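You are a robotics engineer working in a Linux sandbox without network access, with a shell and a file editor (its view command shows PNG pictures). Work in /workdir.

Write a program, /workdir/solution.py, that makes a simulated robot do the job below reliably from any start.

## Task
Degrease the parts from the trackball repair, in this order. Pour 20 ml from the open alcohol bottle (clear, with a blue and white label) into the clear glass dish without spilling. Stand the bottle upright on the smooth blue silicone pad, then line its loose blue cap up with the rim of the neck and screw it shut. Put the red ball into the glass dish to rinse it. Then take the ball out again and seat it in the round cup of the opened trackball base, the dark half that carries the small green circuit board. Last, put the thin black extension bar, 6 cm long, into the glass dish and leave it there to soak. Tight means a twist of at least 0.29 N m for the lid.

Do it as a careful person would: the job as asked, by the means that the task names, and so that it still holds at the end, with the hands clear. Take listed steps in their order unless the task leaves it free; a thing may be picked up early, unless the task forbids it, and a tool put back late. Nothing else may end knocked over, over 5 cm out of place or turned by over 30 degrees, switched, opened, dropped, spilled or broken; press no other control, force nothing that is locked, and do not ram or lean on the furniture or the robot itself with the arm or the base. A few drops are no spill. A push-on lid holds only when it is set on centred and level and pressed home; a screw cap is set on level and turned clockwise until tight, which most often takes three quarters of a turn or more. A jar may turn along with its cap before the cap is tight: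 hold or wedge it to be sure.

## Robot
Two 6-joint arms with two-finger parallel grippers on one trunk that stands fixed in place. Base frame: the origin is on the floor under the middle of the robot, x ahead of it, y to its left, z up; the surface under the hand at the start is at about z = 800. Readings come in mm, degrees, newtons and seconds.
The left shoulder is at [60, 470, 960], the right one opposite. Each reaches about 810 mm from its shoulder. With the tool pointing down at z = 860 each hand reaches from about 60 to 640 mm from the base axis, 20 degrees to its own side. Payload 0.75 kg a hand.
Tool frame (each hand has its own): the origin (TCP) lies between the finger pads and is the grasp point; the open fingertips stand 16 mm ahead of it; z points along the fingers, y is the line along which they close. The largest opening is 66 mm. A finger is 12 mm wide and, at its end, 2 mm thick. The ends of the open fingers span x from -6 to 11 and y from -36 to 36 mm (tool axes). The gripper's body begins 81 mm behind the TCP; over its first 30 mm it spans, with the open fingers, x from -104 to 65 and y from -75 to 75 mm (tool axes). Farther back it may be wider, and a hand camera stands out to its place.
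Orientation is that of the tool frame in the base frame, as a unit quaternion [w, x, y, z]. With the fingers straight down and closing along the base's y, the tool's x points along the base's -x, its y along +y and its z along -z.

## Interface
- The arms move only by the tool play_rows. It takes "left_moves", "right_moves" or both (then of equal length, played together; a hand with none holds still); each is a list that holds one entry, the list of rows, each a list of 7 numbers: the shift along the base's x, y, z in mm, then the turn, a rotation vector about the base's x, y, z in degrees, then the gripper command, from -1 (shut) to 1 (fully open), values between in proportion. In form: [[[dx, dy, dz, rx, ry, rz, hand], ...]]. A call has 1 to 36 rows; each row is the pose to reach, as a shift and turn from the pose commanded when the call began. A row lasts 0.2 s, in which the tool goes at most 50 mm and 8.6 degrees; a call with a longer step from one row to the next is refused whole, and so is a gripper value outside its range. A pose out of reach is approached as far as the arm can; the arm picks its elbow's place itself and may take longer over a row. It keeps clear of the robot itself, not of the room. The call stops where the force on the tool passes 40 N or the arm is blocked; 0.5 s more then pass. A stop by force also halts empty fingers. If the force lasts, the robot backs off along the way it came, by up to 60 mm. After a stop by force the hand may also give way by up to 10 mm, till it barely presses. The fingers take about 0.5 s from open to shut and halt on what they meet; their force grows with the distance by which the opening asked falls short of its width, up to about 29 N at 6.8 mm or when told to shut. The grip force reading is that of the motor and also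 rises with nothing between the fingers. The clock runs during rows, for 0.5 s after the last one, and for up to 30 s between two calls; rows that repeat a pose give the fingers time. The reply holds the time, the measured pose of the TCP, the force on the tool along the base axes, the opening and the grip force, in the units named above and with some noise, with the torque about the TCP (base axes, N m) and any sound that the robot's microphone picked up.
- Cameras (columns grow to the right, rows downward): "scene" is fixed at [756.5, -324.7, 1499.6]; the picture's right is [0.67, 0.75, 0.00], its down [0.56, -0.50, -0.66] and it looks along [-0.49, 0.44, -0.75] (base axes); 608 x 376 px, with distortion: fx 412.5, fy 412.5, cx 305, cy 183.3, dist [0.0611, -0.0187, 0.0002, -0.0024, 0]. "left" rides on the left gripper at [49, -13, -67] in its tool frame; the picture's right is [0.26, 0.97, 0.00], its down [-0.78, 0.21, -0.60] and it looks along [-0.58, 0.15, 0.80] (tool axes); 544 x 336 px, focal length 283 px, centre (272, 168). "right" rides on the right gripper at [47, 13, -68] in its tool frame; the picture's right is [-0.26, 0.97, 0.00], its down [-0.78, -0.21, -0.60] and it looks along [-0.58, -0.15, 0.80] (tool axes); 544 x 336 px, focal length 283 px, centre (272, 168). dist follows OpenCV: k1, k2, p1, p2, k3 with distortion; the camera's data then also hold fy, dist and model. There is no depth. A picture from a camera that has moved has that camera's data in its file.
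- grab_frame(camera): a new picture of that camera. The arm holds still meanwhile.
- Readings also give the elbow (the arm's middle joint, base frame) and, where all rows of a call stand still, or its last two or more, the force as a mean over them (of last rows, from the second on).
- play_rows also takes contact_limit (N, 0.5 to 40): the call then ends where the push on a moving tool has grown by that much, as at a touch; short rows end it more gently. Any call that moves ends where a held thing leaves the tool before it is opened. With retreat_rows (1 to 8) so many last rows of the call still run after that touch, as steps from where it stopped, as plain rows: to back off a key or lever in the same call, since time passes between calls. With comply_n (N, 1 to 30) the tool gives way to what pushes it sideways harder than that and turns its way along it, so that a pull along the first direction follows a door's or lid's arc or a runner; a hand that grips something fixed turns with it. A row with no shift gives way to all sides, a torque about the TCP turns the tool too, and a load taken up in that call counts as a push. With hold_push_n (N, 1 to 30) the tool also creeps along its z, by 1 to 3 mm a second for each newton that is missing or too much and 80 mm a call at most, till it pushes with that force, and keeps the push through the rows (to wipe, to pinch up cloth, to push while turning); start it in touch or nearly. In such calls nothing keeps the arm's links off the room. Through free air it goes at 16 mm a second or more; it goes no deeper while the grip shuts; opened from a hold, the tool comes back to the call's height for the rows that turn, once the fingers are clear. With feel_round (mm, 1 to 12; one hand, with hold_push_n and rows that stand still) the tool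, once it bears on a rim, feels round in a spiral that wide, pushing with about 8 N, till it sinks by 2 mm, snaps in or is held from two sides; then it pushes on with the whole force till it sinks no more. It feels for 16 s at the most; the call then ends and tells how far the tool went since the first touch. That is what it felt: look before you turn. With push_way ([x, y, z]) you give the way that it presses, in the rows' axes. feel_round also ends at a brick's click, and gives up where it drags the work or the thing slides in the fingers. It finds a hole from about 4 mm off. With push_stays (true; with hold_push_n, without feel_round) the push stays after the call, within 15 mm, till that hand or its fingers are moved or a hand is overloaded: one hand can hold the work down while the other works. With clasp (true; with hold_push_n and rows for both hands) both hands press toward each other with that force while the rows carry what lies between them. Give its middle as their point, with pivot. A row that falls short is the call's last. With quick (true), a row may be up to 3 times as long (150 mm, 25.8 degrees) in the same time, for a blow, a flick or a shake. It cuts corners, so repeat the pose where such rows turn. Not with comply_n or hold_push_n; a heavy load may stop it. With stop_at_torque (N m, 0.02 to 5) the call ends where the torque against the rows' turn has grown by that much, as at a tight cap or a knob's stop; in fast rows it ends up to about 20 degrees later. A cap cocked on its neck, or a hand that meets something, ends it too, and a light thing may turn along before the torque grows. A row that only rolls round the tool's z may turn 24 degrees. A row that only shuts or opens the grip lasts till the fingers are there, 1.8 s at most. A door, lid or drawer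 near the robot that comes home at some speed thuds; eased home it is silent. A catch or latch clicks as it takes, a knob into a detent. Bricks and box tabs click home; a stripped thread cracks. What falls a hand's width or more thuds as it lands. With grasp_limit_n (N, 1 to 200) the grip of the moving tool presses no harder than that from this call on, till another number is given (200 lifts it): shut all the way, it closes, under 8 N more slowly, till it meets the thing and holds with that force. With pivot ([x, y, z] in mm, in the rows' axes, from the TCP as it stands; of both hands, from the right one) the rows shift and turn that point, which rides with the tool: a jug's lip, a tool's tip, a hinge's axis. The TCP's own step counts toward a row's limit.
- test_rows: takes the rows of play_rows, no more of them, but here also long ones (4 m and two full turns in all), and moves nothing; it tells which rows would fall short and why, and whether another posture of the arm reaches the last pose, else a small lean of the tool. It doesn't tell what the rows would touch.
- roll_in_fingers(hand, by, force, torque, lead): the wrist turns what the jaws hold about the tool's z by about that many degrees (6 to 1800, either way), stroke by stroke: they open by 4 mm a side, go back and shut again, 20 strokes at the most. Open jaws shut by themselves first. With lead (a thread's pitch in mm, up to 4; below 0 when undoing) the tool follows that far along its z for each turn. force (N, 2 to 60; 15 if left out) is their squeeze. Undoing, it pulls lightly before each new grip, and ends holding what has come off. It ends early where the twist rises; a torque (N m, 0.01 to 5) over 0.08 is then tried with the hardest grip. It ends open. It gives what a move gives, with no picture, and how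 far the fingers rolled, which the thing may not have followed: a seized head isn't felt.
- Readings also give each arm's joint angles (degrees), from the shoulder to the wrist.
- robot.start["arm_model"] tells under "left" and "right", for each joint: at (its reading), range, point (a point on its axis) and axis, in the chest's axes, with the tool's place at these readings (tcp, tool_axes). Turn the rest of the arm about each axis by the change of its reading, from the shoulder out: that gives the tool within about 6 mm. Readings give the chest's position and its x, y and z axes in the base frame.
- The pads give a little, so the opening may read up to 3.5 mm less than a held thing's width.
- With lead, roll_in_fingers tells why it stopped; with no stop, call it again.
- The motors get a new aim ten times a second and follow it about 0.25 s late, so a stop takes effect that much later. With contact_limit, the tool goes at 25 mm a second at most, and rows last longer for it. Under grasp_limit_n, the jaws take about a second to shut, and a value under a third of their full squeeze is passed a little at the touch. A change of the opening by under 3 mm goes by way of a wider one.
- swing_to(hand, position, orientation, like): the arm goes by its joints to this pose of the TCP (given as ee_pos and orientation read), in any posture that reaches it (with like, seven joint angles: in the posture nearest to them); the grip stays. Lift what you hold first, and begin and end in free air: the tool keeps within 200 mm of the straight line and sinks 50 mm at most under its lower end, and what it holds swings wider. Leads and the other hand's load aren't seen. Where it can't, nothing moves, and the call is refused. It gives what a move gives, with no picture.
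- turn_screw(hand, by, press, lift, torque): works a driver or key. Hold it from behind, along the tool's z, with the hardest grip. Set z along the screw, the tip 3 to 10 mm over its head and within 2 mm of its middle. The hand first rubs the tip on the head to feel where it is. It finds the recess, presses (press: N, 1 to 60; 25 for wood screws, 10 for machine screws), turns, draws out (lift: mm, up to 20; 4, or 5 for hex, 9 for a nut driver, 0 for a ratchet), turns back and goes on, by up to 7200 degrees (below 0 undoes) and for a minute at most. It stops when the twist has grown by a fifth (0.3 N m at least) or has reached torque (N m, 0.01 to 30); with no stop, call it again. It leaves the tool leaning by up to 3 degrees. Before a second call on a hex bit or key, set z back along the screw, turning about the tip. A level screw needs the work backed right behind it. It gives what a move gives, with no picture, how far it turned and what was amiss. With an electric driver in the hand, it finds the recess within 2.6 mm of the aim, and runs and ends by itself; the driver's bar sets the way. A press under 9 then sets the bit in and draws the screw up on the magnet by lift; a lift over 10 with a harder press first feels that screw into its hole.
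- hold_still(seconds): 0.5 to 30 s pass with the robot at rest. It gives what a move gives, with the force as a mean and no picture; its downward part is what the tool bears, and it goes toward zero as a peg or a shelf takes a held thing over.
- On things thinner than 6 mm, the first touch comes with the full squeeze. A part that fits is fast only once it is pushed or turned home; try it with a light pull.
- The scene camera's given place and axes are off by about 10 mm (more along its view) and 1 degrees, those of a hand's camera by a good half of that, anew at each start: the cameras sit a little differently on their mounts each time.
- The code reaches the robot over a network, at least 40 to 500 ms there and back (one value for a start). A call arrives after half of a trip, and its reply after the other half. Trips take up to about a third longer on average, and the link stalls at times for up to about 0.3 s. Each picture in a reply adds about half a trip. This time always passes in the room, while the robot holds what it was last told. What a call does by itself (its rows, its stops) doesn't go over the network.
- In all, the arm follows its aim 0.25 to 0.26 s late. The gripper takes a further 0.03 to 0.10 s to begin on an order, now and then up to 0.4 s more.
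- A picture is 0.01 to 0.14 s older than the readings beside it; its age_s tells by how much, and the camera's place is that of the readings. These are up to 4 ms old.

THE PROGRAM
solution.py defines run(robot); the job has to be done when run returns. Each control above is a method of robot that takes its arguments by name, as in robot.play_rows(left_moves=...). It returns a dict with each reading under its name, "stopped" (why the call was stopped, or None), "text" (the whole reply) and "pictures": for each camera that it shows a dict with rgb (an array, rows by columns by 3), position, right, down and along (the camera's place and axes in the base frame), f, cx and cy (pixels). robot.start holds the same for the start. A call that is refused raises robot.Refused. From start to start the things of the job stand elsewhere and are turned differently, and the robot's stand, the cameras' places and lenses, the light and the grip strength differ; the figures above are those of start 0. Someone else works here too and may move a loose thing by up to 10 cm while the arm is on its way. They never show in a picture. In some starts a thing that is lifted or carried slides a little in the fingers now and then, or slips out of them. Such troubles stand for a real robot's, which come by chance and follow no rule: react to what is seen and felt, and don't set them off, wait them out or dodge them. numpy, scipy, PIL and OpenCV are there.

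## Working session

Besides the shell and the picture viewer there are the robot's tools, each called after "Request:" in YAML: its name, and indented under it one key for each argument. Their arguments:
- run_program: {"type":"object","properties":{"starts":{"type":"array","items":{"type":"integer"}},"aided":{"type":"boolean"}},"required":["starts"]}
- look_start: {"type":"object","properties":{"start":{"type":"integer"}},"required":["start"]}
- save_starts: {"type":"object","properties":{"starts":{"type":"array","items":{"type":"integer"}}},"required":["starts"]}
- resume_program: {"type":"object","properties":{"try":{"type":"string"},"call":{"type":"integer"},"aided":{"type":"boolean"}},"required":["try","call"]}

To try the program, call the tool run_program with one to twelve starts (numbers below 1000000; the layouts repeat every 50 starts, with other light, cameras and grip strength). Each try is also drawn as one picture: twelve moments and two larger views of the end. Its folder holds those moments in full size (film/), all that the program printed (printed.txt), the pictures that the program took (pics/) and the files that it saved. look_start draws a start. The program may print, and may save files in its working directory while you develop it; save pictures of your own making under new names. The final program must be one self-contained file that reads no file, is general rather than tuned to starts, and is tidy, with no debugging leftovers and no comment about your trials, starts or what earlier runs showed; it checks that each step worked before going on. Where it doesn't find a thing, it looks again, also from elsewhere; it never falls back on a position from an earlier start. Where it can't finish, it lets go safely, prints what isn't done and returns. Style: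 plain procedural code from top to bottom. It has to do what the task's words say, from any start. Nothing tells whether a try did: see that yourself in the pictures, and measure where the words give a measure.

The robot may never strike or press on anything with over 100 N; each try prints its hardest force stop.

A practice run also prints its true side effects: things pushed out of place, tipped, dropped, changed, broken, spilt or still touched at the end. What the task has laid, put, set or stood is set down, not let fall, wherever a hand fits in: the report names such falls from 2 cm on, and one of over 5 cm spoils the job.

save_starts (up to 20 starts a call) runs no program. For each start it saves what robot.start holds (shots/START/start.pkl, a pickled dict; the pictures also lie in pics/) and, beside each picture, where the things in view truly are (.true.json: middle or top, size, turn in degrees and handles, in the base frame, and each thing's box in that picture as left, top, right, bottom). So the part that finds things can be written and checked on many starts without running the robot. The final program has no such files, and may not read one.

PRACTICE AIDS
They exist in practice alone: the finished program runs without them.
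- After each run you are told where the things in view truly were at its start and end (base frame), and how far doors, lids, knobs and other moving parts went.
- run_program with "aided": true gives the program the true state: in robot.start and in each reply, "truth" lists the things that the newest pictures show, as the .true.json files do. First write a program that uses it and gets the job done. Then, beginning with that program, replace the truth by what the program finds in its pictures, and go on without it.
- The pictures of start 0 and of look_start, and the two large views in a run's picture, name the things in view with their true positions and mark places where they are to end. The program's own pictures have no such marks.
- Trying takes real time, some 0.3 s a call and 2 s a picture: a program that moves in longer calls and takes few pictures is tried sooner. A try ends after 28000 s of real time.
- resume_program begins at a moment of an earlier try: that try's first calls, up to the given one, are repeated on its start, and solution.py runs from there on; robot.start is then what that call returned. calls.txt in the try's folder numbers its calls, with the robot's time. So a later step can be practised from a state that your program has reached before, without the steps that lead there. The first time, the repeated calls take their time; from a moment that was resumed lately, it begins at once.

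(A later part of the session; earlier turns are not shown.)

View /workdir/view/a.png

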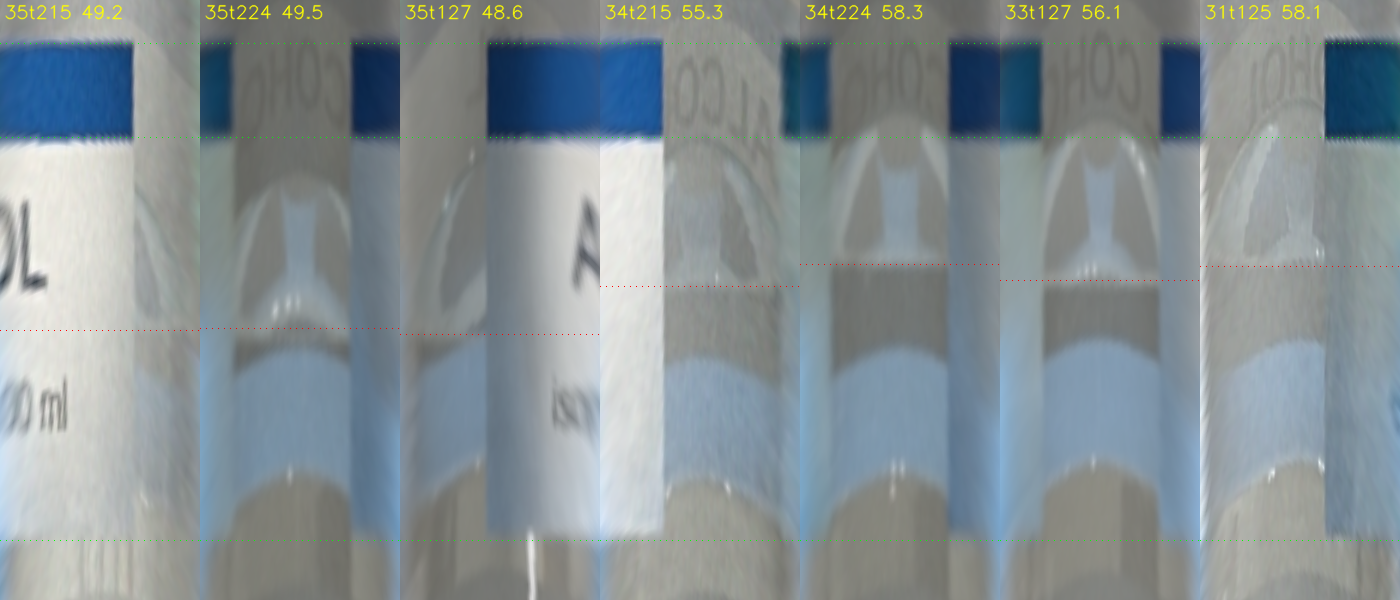

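```bash
cd /workdir; ls; wc -l src/*; cat src/p5_pour.py
```

```text
__pycache__
dev
pics
runs
shots
solution.py
src
start0
view
  328 src/p1_motion.py
  220 src/p2_camera.py
  244 src/p3_things.py
  265 src/p4_hands.py
  253 src/p5_pour.py
  146 src/p6_cap.py
  226 src/p7_parts.py
 1682 total


# ---------------------------------------------------------------- pouring

DOSE, SHORTFALL = 20.0, 2.0
DISH_FLOOR, DISH_BORE = 3.8, 39.5
MENISCUS = 1.65  # how much deeper the liquid looks at the dish's wall than it is
BORE, BOTTLE_FLOOR = 21.0, 1.5
LIP_HEAD = 2.3  # how far the liquid stands over the lip when the flow has died down
READY = 2.5  # how far short of the dose's tilt the bottle waits for its first dip
WINDOW = 86.0  # the gap between the ends of the label
ROUND, LEVELS = np.arange(0, 360, 3.0), np.arange(28, 70, 0.2)


def within(angles, middle, half):
    return abs((angles - middle + 180) % 360 - 180) < half


def unrolled(view, heights):
    """The bottle's wall as a picture (rows are heights, columns go round), and which columns show."""
    foot = place_of("bottle")
    pixels = project(view, foot + np.array([circle(BOTTLE_RADIUS - 0.7, height, ROUND) for height in heights]))
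    shown = within(ROUND, heading_of(view["place"] - foot), 60) & (sample(view["free"], pixels).min(0) > 0.99)
    return sample(view["rgb"], pixels), shown


def window_votes(view):
    """For each direction round the bottle, how well a gap in the label there agrees with a view."""
    wall, shown = unrolled(view, np.linspace(BAND[0] + 3, BAND[1] - 3, 4))
    bare = np.where(np.median(tint(wall, BLUE), 0) < 0.17, 1, -1) * shown
    return np.array([bare[within(ROUND, middle, WINDOW / 2)].sum() for middle in ROUND])


def level_votes(view, window):
    """For each height, the signs of the liquid's rim: a straight bright line, or an edge with light above it."""
    wall, shown = unrolled(view, LEVELS)
    shown &= within(ROUND, window, WINDOW / 2 - 5)
    if shown.sum() < 7:
        return 0
    light = np.log(wall[:, shown].mean(2) + 10)
    edge, line = (gaussian_filter1d(light - light.mean(0), 2.5, axis=0, order=k) for k in (1, 2))
    return np.maximum(np.percentile(edge - 5 * line, 30, axis=1), 0) * min(shown.sum() / 14, 1)


def level_plans(target, headings):
    """Poses from which a hand's camera looks at the bottle's side, a little from above."""
    for heading in headings:
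        eye = target + 165 * about_z(heading) @ about_y(-22)[:, 0]
        for lean, swing in ((34, 0), (24, 0), (50, 0), (50, 25), (50, -25)):
            axes = facing(heading + 180 + swing, lean)
            for side in ("right", "left"):
                mount, mount_axes = state["mount"][side]
                x, y, z = (target - eye) @ axes @ mount_axes
                if abs(x) < 0.55 * z and -0.4 * z < y < 0.15 * z:
                    yield side, [(eye - axes @ mount, axes)], heading


def measure_fill():
    """How many ml the standing bottle holds, read through the gap in its label."""
    target = locate("bottle") + 50 * UP
    windows, levels, tried = np.zeros(len(ROUND)), np.zeros(len(LEVELS)), []
    for lead in (3.5, 3, 2.5, 2.2, 2, 1.8, 1.6):
        window = state.get("window", bearing("right", target) + 180)
        headings = sorted(window + np.array([0, 20, -20, 35, -35, 50, -50, 58, -58, 66, -66, 75, -75]),
                          key=lambda heading: within(np.array(tried), heading, 12).sum())
        side, (pose,), heading = choose(level_plans(target, headings))
        park(OTHER[side])
        set_opening(side, OPENING)
        travel(side, *pose)
        view = look(side)
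        confirm(view, "bottle")
        tried.append(heading)
        windows += window_votes(view)
        state["window"] = ROUND[windows.argmax()]
        levels += level_votes(view, state["window"])
        level = LEVELS[levels.argmax()]
        if levels.max() > max(0.006, lead * levels[abs(LEVELS - level) > 3].max()):
            return np.pi * BORE**2 * (level - BOTTLE_FLOOR) / 1000
    raise Trouble("the level in the bottle cannot be read")


def tilt_that_leaves(volume):
    """The tilt at which the bottle can hold no more than so many ml."""
    heights = np.arange(BOTTLE_FLOOR, BOTTLE_HEIGHT, 0.1)
    bores = np.interp(heights, [70, 75, 80, 90, 93], [BORE, 20, 17.5, 12, 10.2])
    tilts = np.radians(np.arange(92, 45, -0.25))[:, None]
    depths = ((BOTTLE_HEIGHT - heights) * np.cos(tilts) + LIP_HEAD) / np.sin(tilts) - bores[-1]
    wet = np.clip(depths / bores, -1, 1)
    volumes = (bores**2 * (np.arccos(-wet) + wet * np.sqrt(1 - wet**2))).sum(1) * 0.1 / 1000
    return np.interp(volume, volumes, np.degrees(tilts[:, 0]))


def take_bottle(lean):
    """Grasp the bottle from the side, by choice with the fingers at this lean, and lift it."""
    place = locate("bottle") + MIDDLE["bottle"] * UP
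    poses = [(place, facing(bearing("right", place) + swing, lean))
             for lean in (lean, 55, 64, 72, 45) for swing in (30, 25, 35, 20, 45, 15, 55, 10, 65, -30, -45)]
    _, (_, (place, axes)) = choose((("right", [approach(*pose), pose]) for pose in poses), but=["bottle"])
    state["things"]["bottle"] = place_of("bottle"), about_z(heading_of(axes[:, 2]))
    grasp("right", "bottle", place, axes)
    lift("right", 30)
    if check_hold("right") > 8:
        raise Trouble("the bottle slid in the fingers")


def tipping(mouth, heading, tilt, lifted=True):
    """The tool pose that tips the held bottle toward a heading, its mouth over a place, clear of the dish's rim."""
    axes = about_z(heading) @ about_y(tilt)
    height = TABLE + lifted * (28.5 + 13 * axes[2, 2]) + BOTTLE_HEIGHT * axes[2, 2] - BOTTLE_RADIUS * axes[2, 0]
    middle = at_height(mouth, height) - (BOTTLE_HEIGHT - MIDDLE["bottle"]) * axes[:, 2]
    return holding_at("right", middle, axes @ state["held"]["right"]["pose"][1].T)


def bottle_now():
    """The held bottle's mouth, heading and tilt."""
    foot, axes = held_pose("right")
    heading = heading_of(np.cross(axes[:, 1], UP))
    return foot + BOTTLE_HEIGHT * axes[:, 2], heading, np.degrees(np.arctan2(-axes[2, 0], axes[2, 2]))


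def bottle_path(*stations):
    """Tool poses that take the held bottle through stations (mouth, heading, tilt)."""
    return [tipping(*(a + (b - a) * share for a, b in zip(start, end)))
            for start, end in zip((bottle_now(), *stations), stations) for share in np.linspace(0, 1, 7)[1:]]


def pour_plans(dish):
    """The heading changes only while the bottle is tipped, when the wrist is well bent."""
    for swing in (0, 10, -10, 20, -20, 30, -30):
        heading = bearing("left", dish) + 90 + swing
        mouth = dish - 5 * about_z(heading)[:, 0]
        path = bottle_path((mouth, bottle_now()[1], 45), (mouth, heading, 55), (mouth, heading, 65))
        yield "right", path + [tipping(mouth, heading, 85)], mouth, heading


def spot_on_pad():
    """Where the bottle is to stand: in the pad's middle, or nearer if that is a long reach for the right arm."""
    pad = at_height(locate("pad"), MAT)
    inward = at_height(SHOULDER["right"] - pad, 0)
    return pad + np.clip(length(inward) - 705, 0, 30) * unit(inward)


def stand_plans(foot):
    mouth, _, tilt = bottle_now()
    for swing in (30, 25, 35, 20, 45, 15, 55, 10, 0):
        heading = bearing("right", foot) + swing
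        path = bottle_path((mouth, heading, min(tilt, 45)), (foot, heading, 0))
        yield "right", path + [tipping(foot, heading, 0, lifted=False)], heading


def stand_bottle(foot):
    """Right the held bottle and stand it on the bench."""
    _, path, heading = choose(stand_plans(foot), but=["bottle"])
    move("right", path[:-1], 15, 4)
    check_hold("right")
    state["window"] += heading - heading_of(state["held"]["right"]["from"][1][:, 2])
    set_down("right", foot + MIDDLE["bottle"] * UP, tipping(foot, heading, 0)[1])
    release("right")
    draw_back("right")


def watch_tilt():
    """See with both hands' cameras how the bottle really lies; the view from the side counts most."""
    check_hold("right")
    held, tool_axes = held_pose("right"), tool_pose("right")[1]
    seen, _, _ = fit_pose(look("left"), "bottle", held, [3, 1, 3, 0.3, 4, 0.3], tool_axes, (6, 3, 1.5, 1))
    if length(turn_between(seen[1], held[1])) > 4:
        raise Trouble("the cameras disagree on the bottle's tilt")
    axes = turn(0.25 * turn_between(seen[1], held[1])) @ seen[1]
    note_hold("right", (grip_point("bottle", seen) - MIDDLE["bottle"] * axes[:, 2], axes))
    return bottle_now()[2]


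def dish_fill(dish):
    """How many ml the left camera sees in the dish, where calm liquid shows as a light band on the near wall."""
    view, heights = look("left"), np.arange(-3, 18, 0.05)
    arc = heading_of(view["place"] - dish) + np.arange(-50, 51.0)
    wall = sample(view["rgb"], project(view, dish + np.array([circle(DISH_BORE, height, arc) for height in heights])))
    slope = np.sort(gaussian_filter1d(wall.mean(2), 8, axis=0, order=1))[:, 20:-20].mean(1)
    foot = np.where(abs(heights - 2) < 3, slope, 0).argmax()
    top = np.where(abs(heights - heights[foot] - 7) < 5, slope, 0).argmin()
    if not 0.15 * slope[foot] < -slope[top] < 0.8 * slope[foot]:
        return 0.0
    return np.pi * DISH_BORE**2 * (heights[top] - heights[foot] - MENISCUS) / 1000


def dose(dish, mark, leeway):
    """Dip the bottle by the wrist alone, ever deeper, until the dish shows a mark or the leeway is used up.

    Returns by how many ml the dish then reads over the mark.
    """
    q = joints_near("right", *state["aim"]["right"], read_joints("right"))
    depth, seen = READY - 1.5, dish_fill(dish)
    while seen < mark - 0.5 and depth < READY + leeway + 2.5 * (seen > 0):
        depth += np.clip((mark - seen) / 7, 0.2, 0.8)
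        bends = depth - np.r_[1.5, 0.7, np.zeros(8 if mark - seen > 3 else 2), 1.2, 2.5]
        if not play("right", [linkage("right", q + [0, 0, 0, 0, bend, 0])[:2] for bend in bends]):
            raise Trouble("the right arm was stopped while pouring")
        order("hold_still", seconds=4.5)
        seen = dish_fill(dish)
    return seen - mark


def tip_out(dish, poured, leeway):
    """Pour from the held bottle what is missing from the dose. Returns how many ml the dish then seems to hold."""
    _, path, mouth, heading = choose(pour_plans(dish), but=["bottle"])
    move("right", path[:-1], 15, 4)
    target = at_height(mouth - 45 * about_z(heading)[:, 0], TABLE + 55)
    poses = [aiming("left", target, facing(heading - 90 + swing, lean), distance)
             for swing in (-22, -10, 0, 15) for distance in (215, 245, 275) for lean in (34, 42)]
    _, (pose,) = choose((("left", [pose]) for pose in poses), but=["bottle"])
    travel("left", *pose)
    view = look("left")
    mouth = mouth + confirm(view, "dish")
    (dish, _), _, _ = fit_pose(view, "dish", state["things"]["dish"], [3, 3, 3, 0, 0, 0], reaches=(4, 2, 1.5))
    misreading = (dish_fill(dish) or poured) - poured
    tilt = tilt_that_leaves(state["fill"] - DOSE)
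    for stage in (tilt - 9, tilt - 4.5, tilt - READY):
        move("right", [tipping(mouth, heading, step) for step in np.linspace(watch_tilt(), stage, 7)[1:]], 5, 0.6)
    excess = dose(dish, DOSE + misreading * (poured > 5), leeway)
    move("right", [tipping(mouth, heading, 60)], 10, 3)
    park("left")
    return DOSE + excess


def pour():
    """Pour until the dish holds the dose. Its reading is the finer one, and counts if the bottle's bears it out."""
    seen = 0.0
    for leeway in (0.5, 1.3, 2.1, 2.9, None):
        fill = measure_fill()
        poured = state.setdefault("fill", fill) - fill
        if abs(seen - poured) < 4:
            poured = seen
        if poured > DOSE - SHORTFALL:
            print("Poured %.1f ml." % poured)
            return
        if leeway is None:
            raise Trouble("too little comes out of the bottle")
        foot, dish = spot_on_pad(), locate("dish")
        take_bottle(np.clip(apart(dish, SHOULDER["right"]) / 5 - 40, 57, 72))
        seen = tip_out(dish, poured, leeway)
        stand_bottle(foot)


def stand_on_pad():
    """Make sure that the bottle stands well within the pad."""
    for _ in range(3):
        foot = spot_on_pad()
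        if apart(locate("bottle"), foot) < 10:
            return
        take_bottle(60)
        stand_bottle(foot)
    raise Trouble("the bottle does not stay on the pad")
```

```bash
cd /workdir; diff dev/src_034/p5_pour.py src/p5_pour.py; cat dev/e12.py; cat dev/hooks.py; cat dev/lv.sh; cat dev/mk.sh
```

```text
5,6c5,7
< DOSE, SHORTFALL, AFTERFLOW = 20.0, 2.0, 1.2
< DISH_FLOOR, DISH_BORE, DISH_DEPTH = 3.8, 39.5, 18.4
---
> DOSE, SHORTFALL = 20.0, 2.0
> DISH_FLOOR, DISH_BORE = 3.8, 39.5
> MENISCUS = 1.65  # how much deeper the liquid looks at the dish's wall than it is
8a10
> READY = 2.5  # how far short of the dose's tilt the bottle waits for its first dip
173,182c175,182
<     """How many ml the left camera sees in the dish, by how far under the bright rim the liquid meets the far wall."""
<     view, heights = look("left"), np.arange(4.5, 27, 0.1)
<     high, low = heights > 17, heights < 11.5
<     arc = heading_of(dish - view["place"]) + np.arange(-60, 11, 2.0)
<     pixels = project(view, dish + np.array([circle(DISH_BORE, height, arc) for height in heights]))
<     wall = np.log(sample(view["rgb"], pixels).mean(2) + 10)
<     wall = wall[:, wall[high].max(0) > np.percentile(wall[high].max(0), 75) - 0.3]
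<     rim = heights[high][gaussian_filter1d(np.median(wall, 1), 12, order=2, mode="nearest")[high].argmin()]
<     levels = heights[gaussian_filter1d(wall, 4, axis=0, order=1)[low].argmin(0)]
<     if np.mean(abs(levels - np.median(levels)) < 0.8) < 0.5:
---
>     """How many ml the left camera sees in the dish, where calm liquid shows as a light band on the near wall."""
>     view, heights = look("left"), np.arange(-3, 18, 0.05)
>     arc = heading_of(view["place"] - dish) + np.arange(-50, 51.0)
>     wall = sample(view["rgb"], project(view, dish + np.array([circle(DISH_BORE, height, arc) for height in heights])))
>     slope = np.sort(gaussian_filter1d(wall.mean(2), 8, axis=0, order=1))[:, 20:-20].mean(1)
>     foot = np.where(abs(heights - 2) < 3, slope, 0).argmax()
>     top = np.where(abs(heights - heights[foot] - 7) < 5, slope, 0).argmin()
>     if not 0.15 * slope[foot] < -slope[top] < 0.8 * slope[foot]:
184c184
<     return np.pi * DISH_BORE**2 * (DISH_DEPTH - rim + np.median(levels)) / 1000
---
>     return np.pi * DISH_BORE**2 * (heights[top] - heights[foot] - MENISCUS) / 1000
187,196c187,197
< def trickle(dish, volume, steepest):
<     """Tip the bottle on by the wrist alone, which moves smoothly, until the dish shows so many ml."""
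<     seen = [0.0, 0.0]
<     for _ in range(28):
<         seen.append(dish_fill(dish))
<         if np.median(seen[-3:]) >= volume:
<             return
<         q = joints_near("right", *state["aim"]["right"], read_joints("right"))
<         q[4] += 0.15 * (bottle_now()[2] < steepest)
<         if not play("right", [linkage("right", q)[:2]] * 3):
---
> def dose(dish, mark, leeway):
>     """Dip the bottle by the wrist alone, ever deeper, until the dish shows a mark or the leeway is used up.
> 
>     Returns by how many ml the dish then reads over the mark.
>     """
>     q = joints_near("right", *state["aim"]["right"], read_joints("right"))
>     depth, seen = READY - 1.5, dish_fill(dish)
>     while seen < mark - 0.5 and depth < READY + leeway + 2.5 * (seen > 0):
>         depth += np.clip((mark - seen) / 7, 0.2, 0.8)
>         bends = depth - np.r_[1.5, 0.7, np.zeros(8 if mark - seen > 3 else 2), 1.2, 2.5]
>         if not play("right", [linkage("right", q + [0, 0, 0, 0, bend, 0])[:2] for bend in bends]):
197a199,201
>         order("hold_still", seconds=4.5)
>         seen = dish_fill(dish)
>     return seen - mark
201c205
<     """Tip the held bottle until the dish shows the dose, but at most some leeway past the tilt that should give it."""
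---
>     """Pour from the held bottle what is missing from the dose. Returns how many ml the dish then seems to hold."""
212,214c216
<     mark = DOSE - AFTERFLOW
<     if poured > DOSE / 2:
<         mark += np.clip(np.median([dish_fill(dish) for _ in range(3)]) - poured, -1.0, 1.5)
---
>     misreading = (dish_fill(dish) or poured) - poured
216,221c218,220
<     watch_tilt()
<     for stage in (tilt - 9, tilt - 3.5):
<         move("right", [tipping(mouth, heading, step) for step in np.linspace(bottle_now()[2], stage, 7)[1:]], 5, 0.6)
<         watch_tilt()
<     move("right", [tipping(mouth, heading, tilt - 1.2)], 5, 0.6)
<     trickle(dish, mark, tilt + leeway)
---
>     for stage in (tilt - 9, tilt - 4.5, tilt - READY):
>         move("right", [tipping(mouth, heading, step) for step in np.linspace(watch_tilt(), stage, 7)[1:]], 5, 0.6)
>     excess = dose(dish, DOSE + misreading * (poured > 5), leeway)
223a223
>     return DOSE + excess
227,228c227,229
<     """Pour until the level in the bottle has sunk by the dose."""
<     for leeway in (1.6, 2.5, 3.4, 4.3):
---
>     """Pour until the dish holds the dose. Its reading is the finer one, and counts if the bottle's bears it out."""
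>     seen = 0.0
>     for leeway in (0.5, 1.3, 2.1, 2.9, None):
230a232,233
>         if abs(seen - poured) < 4:
>             poured = seen
233a237,238
>         if leeway is None:
>             raise Trouble("too little comes out of the bottle")
236c241
<         tip_out(dish, poured, leeway)
---
>         seen = tip_out(dish, poured, leeway)
238d242
<     raise Trouble("too little comes out of the bottle")

_park=park
def park(side):
    if side=='left' and 'DISH' in state:
        d=state.pop('DISH');order('hold_still',seconds=4);say('FINAL',dish_fill(d))
    _park(side)
_dose=dose
def dose(dish,mark,leeway):
    state['DISH']=dish;return _dose(dish,DOSE,leeway)
def exp(robot):
    global DOSE
    survey();state['fill']=measure_fill()
    for DOSE in (11,20,38):
        foot, dish = spot_on_pad(), locate("dish")
        take_bottle(np.clip(apart(dish, SHOULDER["right"]) / 5 - 40, 57, 72))
        seen = tip_out(dish, 0, 2)
        stand_bottle(foot);print('dish %.1f bottle %.1f'%(seen,state['fill']-measure_fill()))

# ======================= development hooks =======================
import pickle, time, traceback
LOG=[];OUT=open('out.txt','w')
def say(*a): print(*a,file=OUT,flush=True)
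def f(v,fm='%.1f'): return '['+' '.join(fm%x for x in np.ravel(v))+']'
_order=order
import copy,os
STATES={}
def order(name,**kw):
    STATES[NCALL[0]]=pickle.dumps(({k:v for k,v in state.items() if k not in('robot','reading','views','map')},{k:v for k,v in state['reading'].items() if k not in('pictures','truth','text')},TRUTH))
    r=_order(name,**kw)
    if r.get('truth'):
        for t in r['truth']: TRUTH[t['name']+('_top' if 'top' in t else '')]=t
    NCALL[0]+=1
    if name=='grab_frame':
        cam=kw['camera'];p=dict(r['pictures'][cam]);p.update(cam=cam,tag=TAG[0],truth=r.get('truth'),call=NCALL[0],
            read={k:v for k,v in state['reading'].items() if k not in('pictures','truth','text')},fit={s:v.copy() for s,v in state['fit'].items()})
        LOG.append(('pic',p))
    else: LOG.append((name,kw,{k:v for k,v in r.items() if k!='pictures'}))
    extra={k:v for k,v in r.items() if not (k.startswith(('left_','right_','chest')) or 'joints allow' in k or k in('stopped','text','truth','pictures','time_s','taken','stops so far'))}
    if r['stopped'] or extra: say('  !!',NCALL[0],name,r['stopped'] or '',extra)
    return r
TRUTH={};TAG=[''];NCALL=[0]
def snap(cam,tag=''):
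    TAG[0]=tag;order('grab_frame',camera=cam);TAG[0]=''
def tc(n): t=TRUTH[n];return np.array(t.get('centre') or t['top'],float)
def tell(*names):
    for n in names: say('  T',NCALL[0],state['reading']['time_s'],{k:v for k,v in TRUTH.get(n,{}).items() if k not in('size','box')})
def where(side,p=None,R=None,tag=''):
    a,B=tool_pose(side);q=read_joints(side)
    say('  @',NCALL[0],tag,side,f(a),*(['err',f(a-p),f(turn_between(R,B))] if p is not None else []),'q',f(q,'%.0f'),'lag',f(joints_near(side,*state['aim'][side],q)-q,'%.2f'),'F',f(state['reading'][side+'_wrist_force']),'M',f(state['reading'][side+'_wrist_torque'],'%.2f'),'gap',gap(side))
CAL0={'left':np.array([0.57, -0.22, 0.38, -1.81, -0.92, -2.65, -1.29, 1.41, 0.75, -5.6, -2.3, -9.17, -0.08, -0.21, -0.0]),
 'right':np.array([-1.03, -0.61, 0.71, 3.33, -1.79, 1.77, -2.62, -1.5, 2.23, 1.57, 7.61, 2.64, -0.11, -0.51, 0.03])}
_run=globals().get('run')
def run(robot):
    LOG.append(('start',robot.start))
    for t in robot.start.get('truth') or []: TRUTH[t['name']+('_top' if 'top' in t else '')]=t
    try:
        if 'exp' in globals(): begin(robot);exp(robot)
        else: _run(robot)
    except Exception: say(traceback.format_exc());print('EXCEPTION',traceback.format_exc()[-200:])
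    finally: pickle.dump(LOG,open('log.pkl','wb'));pickle.dump(STATES,open('states.pkl','wb'))
def go(side,p,R,speed=35,spin=7,n=0,tag='',**kw):
    p=np.array(p,float);move(side,[(p,R)],speed,spin,**kw);where(side,p,R,tag)
    if n: settle(side,p,R,n);where(side,p,R,'  settled')
def restore(runname,call):
    st,rd,tr=pickle.loads(pickle.load(open('/workdir/runs/%s/states.pkl'%runname,'rb'))[call])
    state.update(st);TRUTH.update(tr);NCALL[0]=call
    if 'time_s' not in state['reading']: state['reading']=rd

_fit=fit_pose
NAMES={'neck':('alcohol bottle',54),'bottle':('alcohol bottle',54),'dish':('glass dish',11),'cap':('lid',8),'ball':('red trackball ball',17),'pad':('blue silicone pad_top',3),'bar':('black extension bar',3.7),'base':("trackball's ball cup_top",4)}
def fit_pose(views,name,pose,*a,**k):
    r=_fit(views,name,pose,*a,**k);p,R=r[0];n,h=NAMES[name];c=p+h*R[:,2]
    say('  fit',NCALL[0],name,views['camera'][0],f(c),'moved',f(c-pose[0]-h*pose[1][:,2]),'tilt %.1f'%np.degrees(np.arccos(min(R[2,2],1))),'sup %.2f vis %.2f'%r[1:],*(['err',f(c-tc(n)),'T',TRUTH[n].get('tilt')] if n in TRUTH else []))
    return r
_search=search
def search(views,name,*a):
    r=_search(views,name,*a);say('  search',NCALL[0],name,len(views),' '.join('%.2f%s'%(s,f(p[0][:2],'%.0f')) for s,p in r));return r
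_best=best_plan
def best_plan(*a,**k):
    r=_best(*a,**k)
    if r[1]<COMFORT: say('  room %.1f'%r[1],r[0] and r[0][0],traceback.extract_stack()[-2].name,traceback.extract_stack()[-3].name)
    return r
def _wrap(name,show=lambda r:r):
    g=globals()[name]
    def w(*a,**k):
        say('>',NCALL[0],state['reading']['time_s'],name,*[x for x in a if isinstance(x,str)]);old=TAG[0];TAG[0]=name
        try: r=g(*a,**k)
        except Trouble as t: say('  TROUBLE',NCALL[0],name,t);raise
        finally: TAG[0]=old
        o=show(r)
        if o is not None: say('<',name,o)
        return r
    globals()[name]=w
def _t(*ns): return ' '.join('%s%s/%s/%s'%(n,f(tc(NAMES[n][0]),'%.0f'),TRUTH[NAMES[n][0]].get('tilt'),TRUTH[NAMES[n][0]].get('yaw')) for n in ns if NAMES[n][0] in TRUTH)
for _n in 'survey pour measure_fill take_bottle tip_out stand_bottle stand_on_pad screw_cap take_cap steady_bottle cap_on_bottle rinse_ball seat_ball soak_bar put_back clear_hands carry hand_over'.split(): _wrap(_n)
_df=dish_fill
def dish_fill(d):
    TAG[0]='dish_fill';r=_df(d);say('  level',NCALL[0],state['reading']['time_s'],'%.1f at %.2f'%(r,bottle_now()[2]));return r
_wrap('watch_tilt',lambda r:'%.2f kin %.2f'%(bottle_now()[2],np.degrees(np.arccos((tool_pose('right')[1]@state['held']['right']['from'][1].T)[2,2]))));_wrap('set_cap_on',lambda r:_t('cap','bottle'));_wrap('screw_stroke',lambda r:'%s %s %s %s'%(r,state['turned'],_t('cap','bottle'),f([e[2]['left_wrist_torque'][2] for e in LOG[-45:] if e[0]=='play_rows'],'%.2f')))
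_grasp=grasp
def grasp(side,name,p,R):
    say('> grasp',side,name,'lean %.0f swing %.0f'%(np.degrees(np.arccos(-R[2,2])),heading_of(np.cross(R[:,1],UP))-bearing(side,p)));TAG[0]='grasp'
    try: _grasp(side,name,p,R)
    finally: where(side,p,R);say('   ',_t(name))
_release=release
def release(side):
    n=state['held'][side]['name'];where(side);a=_t(n);_release(side);say('< release',a,'->',_t(n))
#!/bin/bash
for d in /workdir/runs/$1*; do echo -n "== ${d##*start} "; grep -E "^< measure_fill|  level" $d/out.txt | awk '{ if ($1=="level") printf "%s@%s ", $4,substr($6,1,4); else if ($2=="measure_fill") printf "FILL %.1f | ", $3; }'; echo; done
#!/bin/bash
cd /workdir; cat src/p[0-9]*.py dev/hooks.py ${1:+dev/$1} > solution.py; python3 -m py_compile solution.py
```

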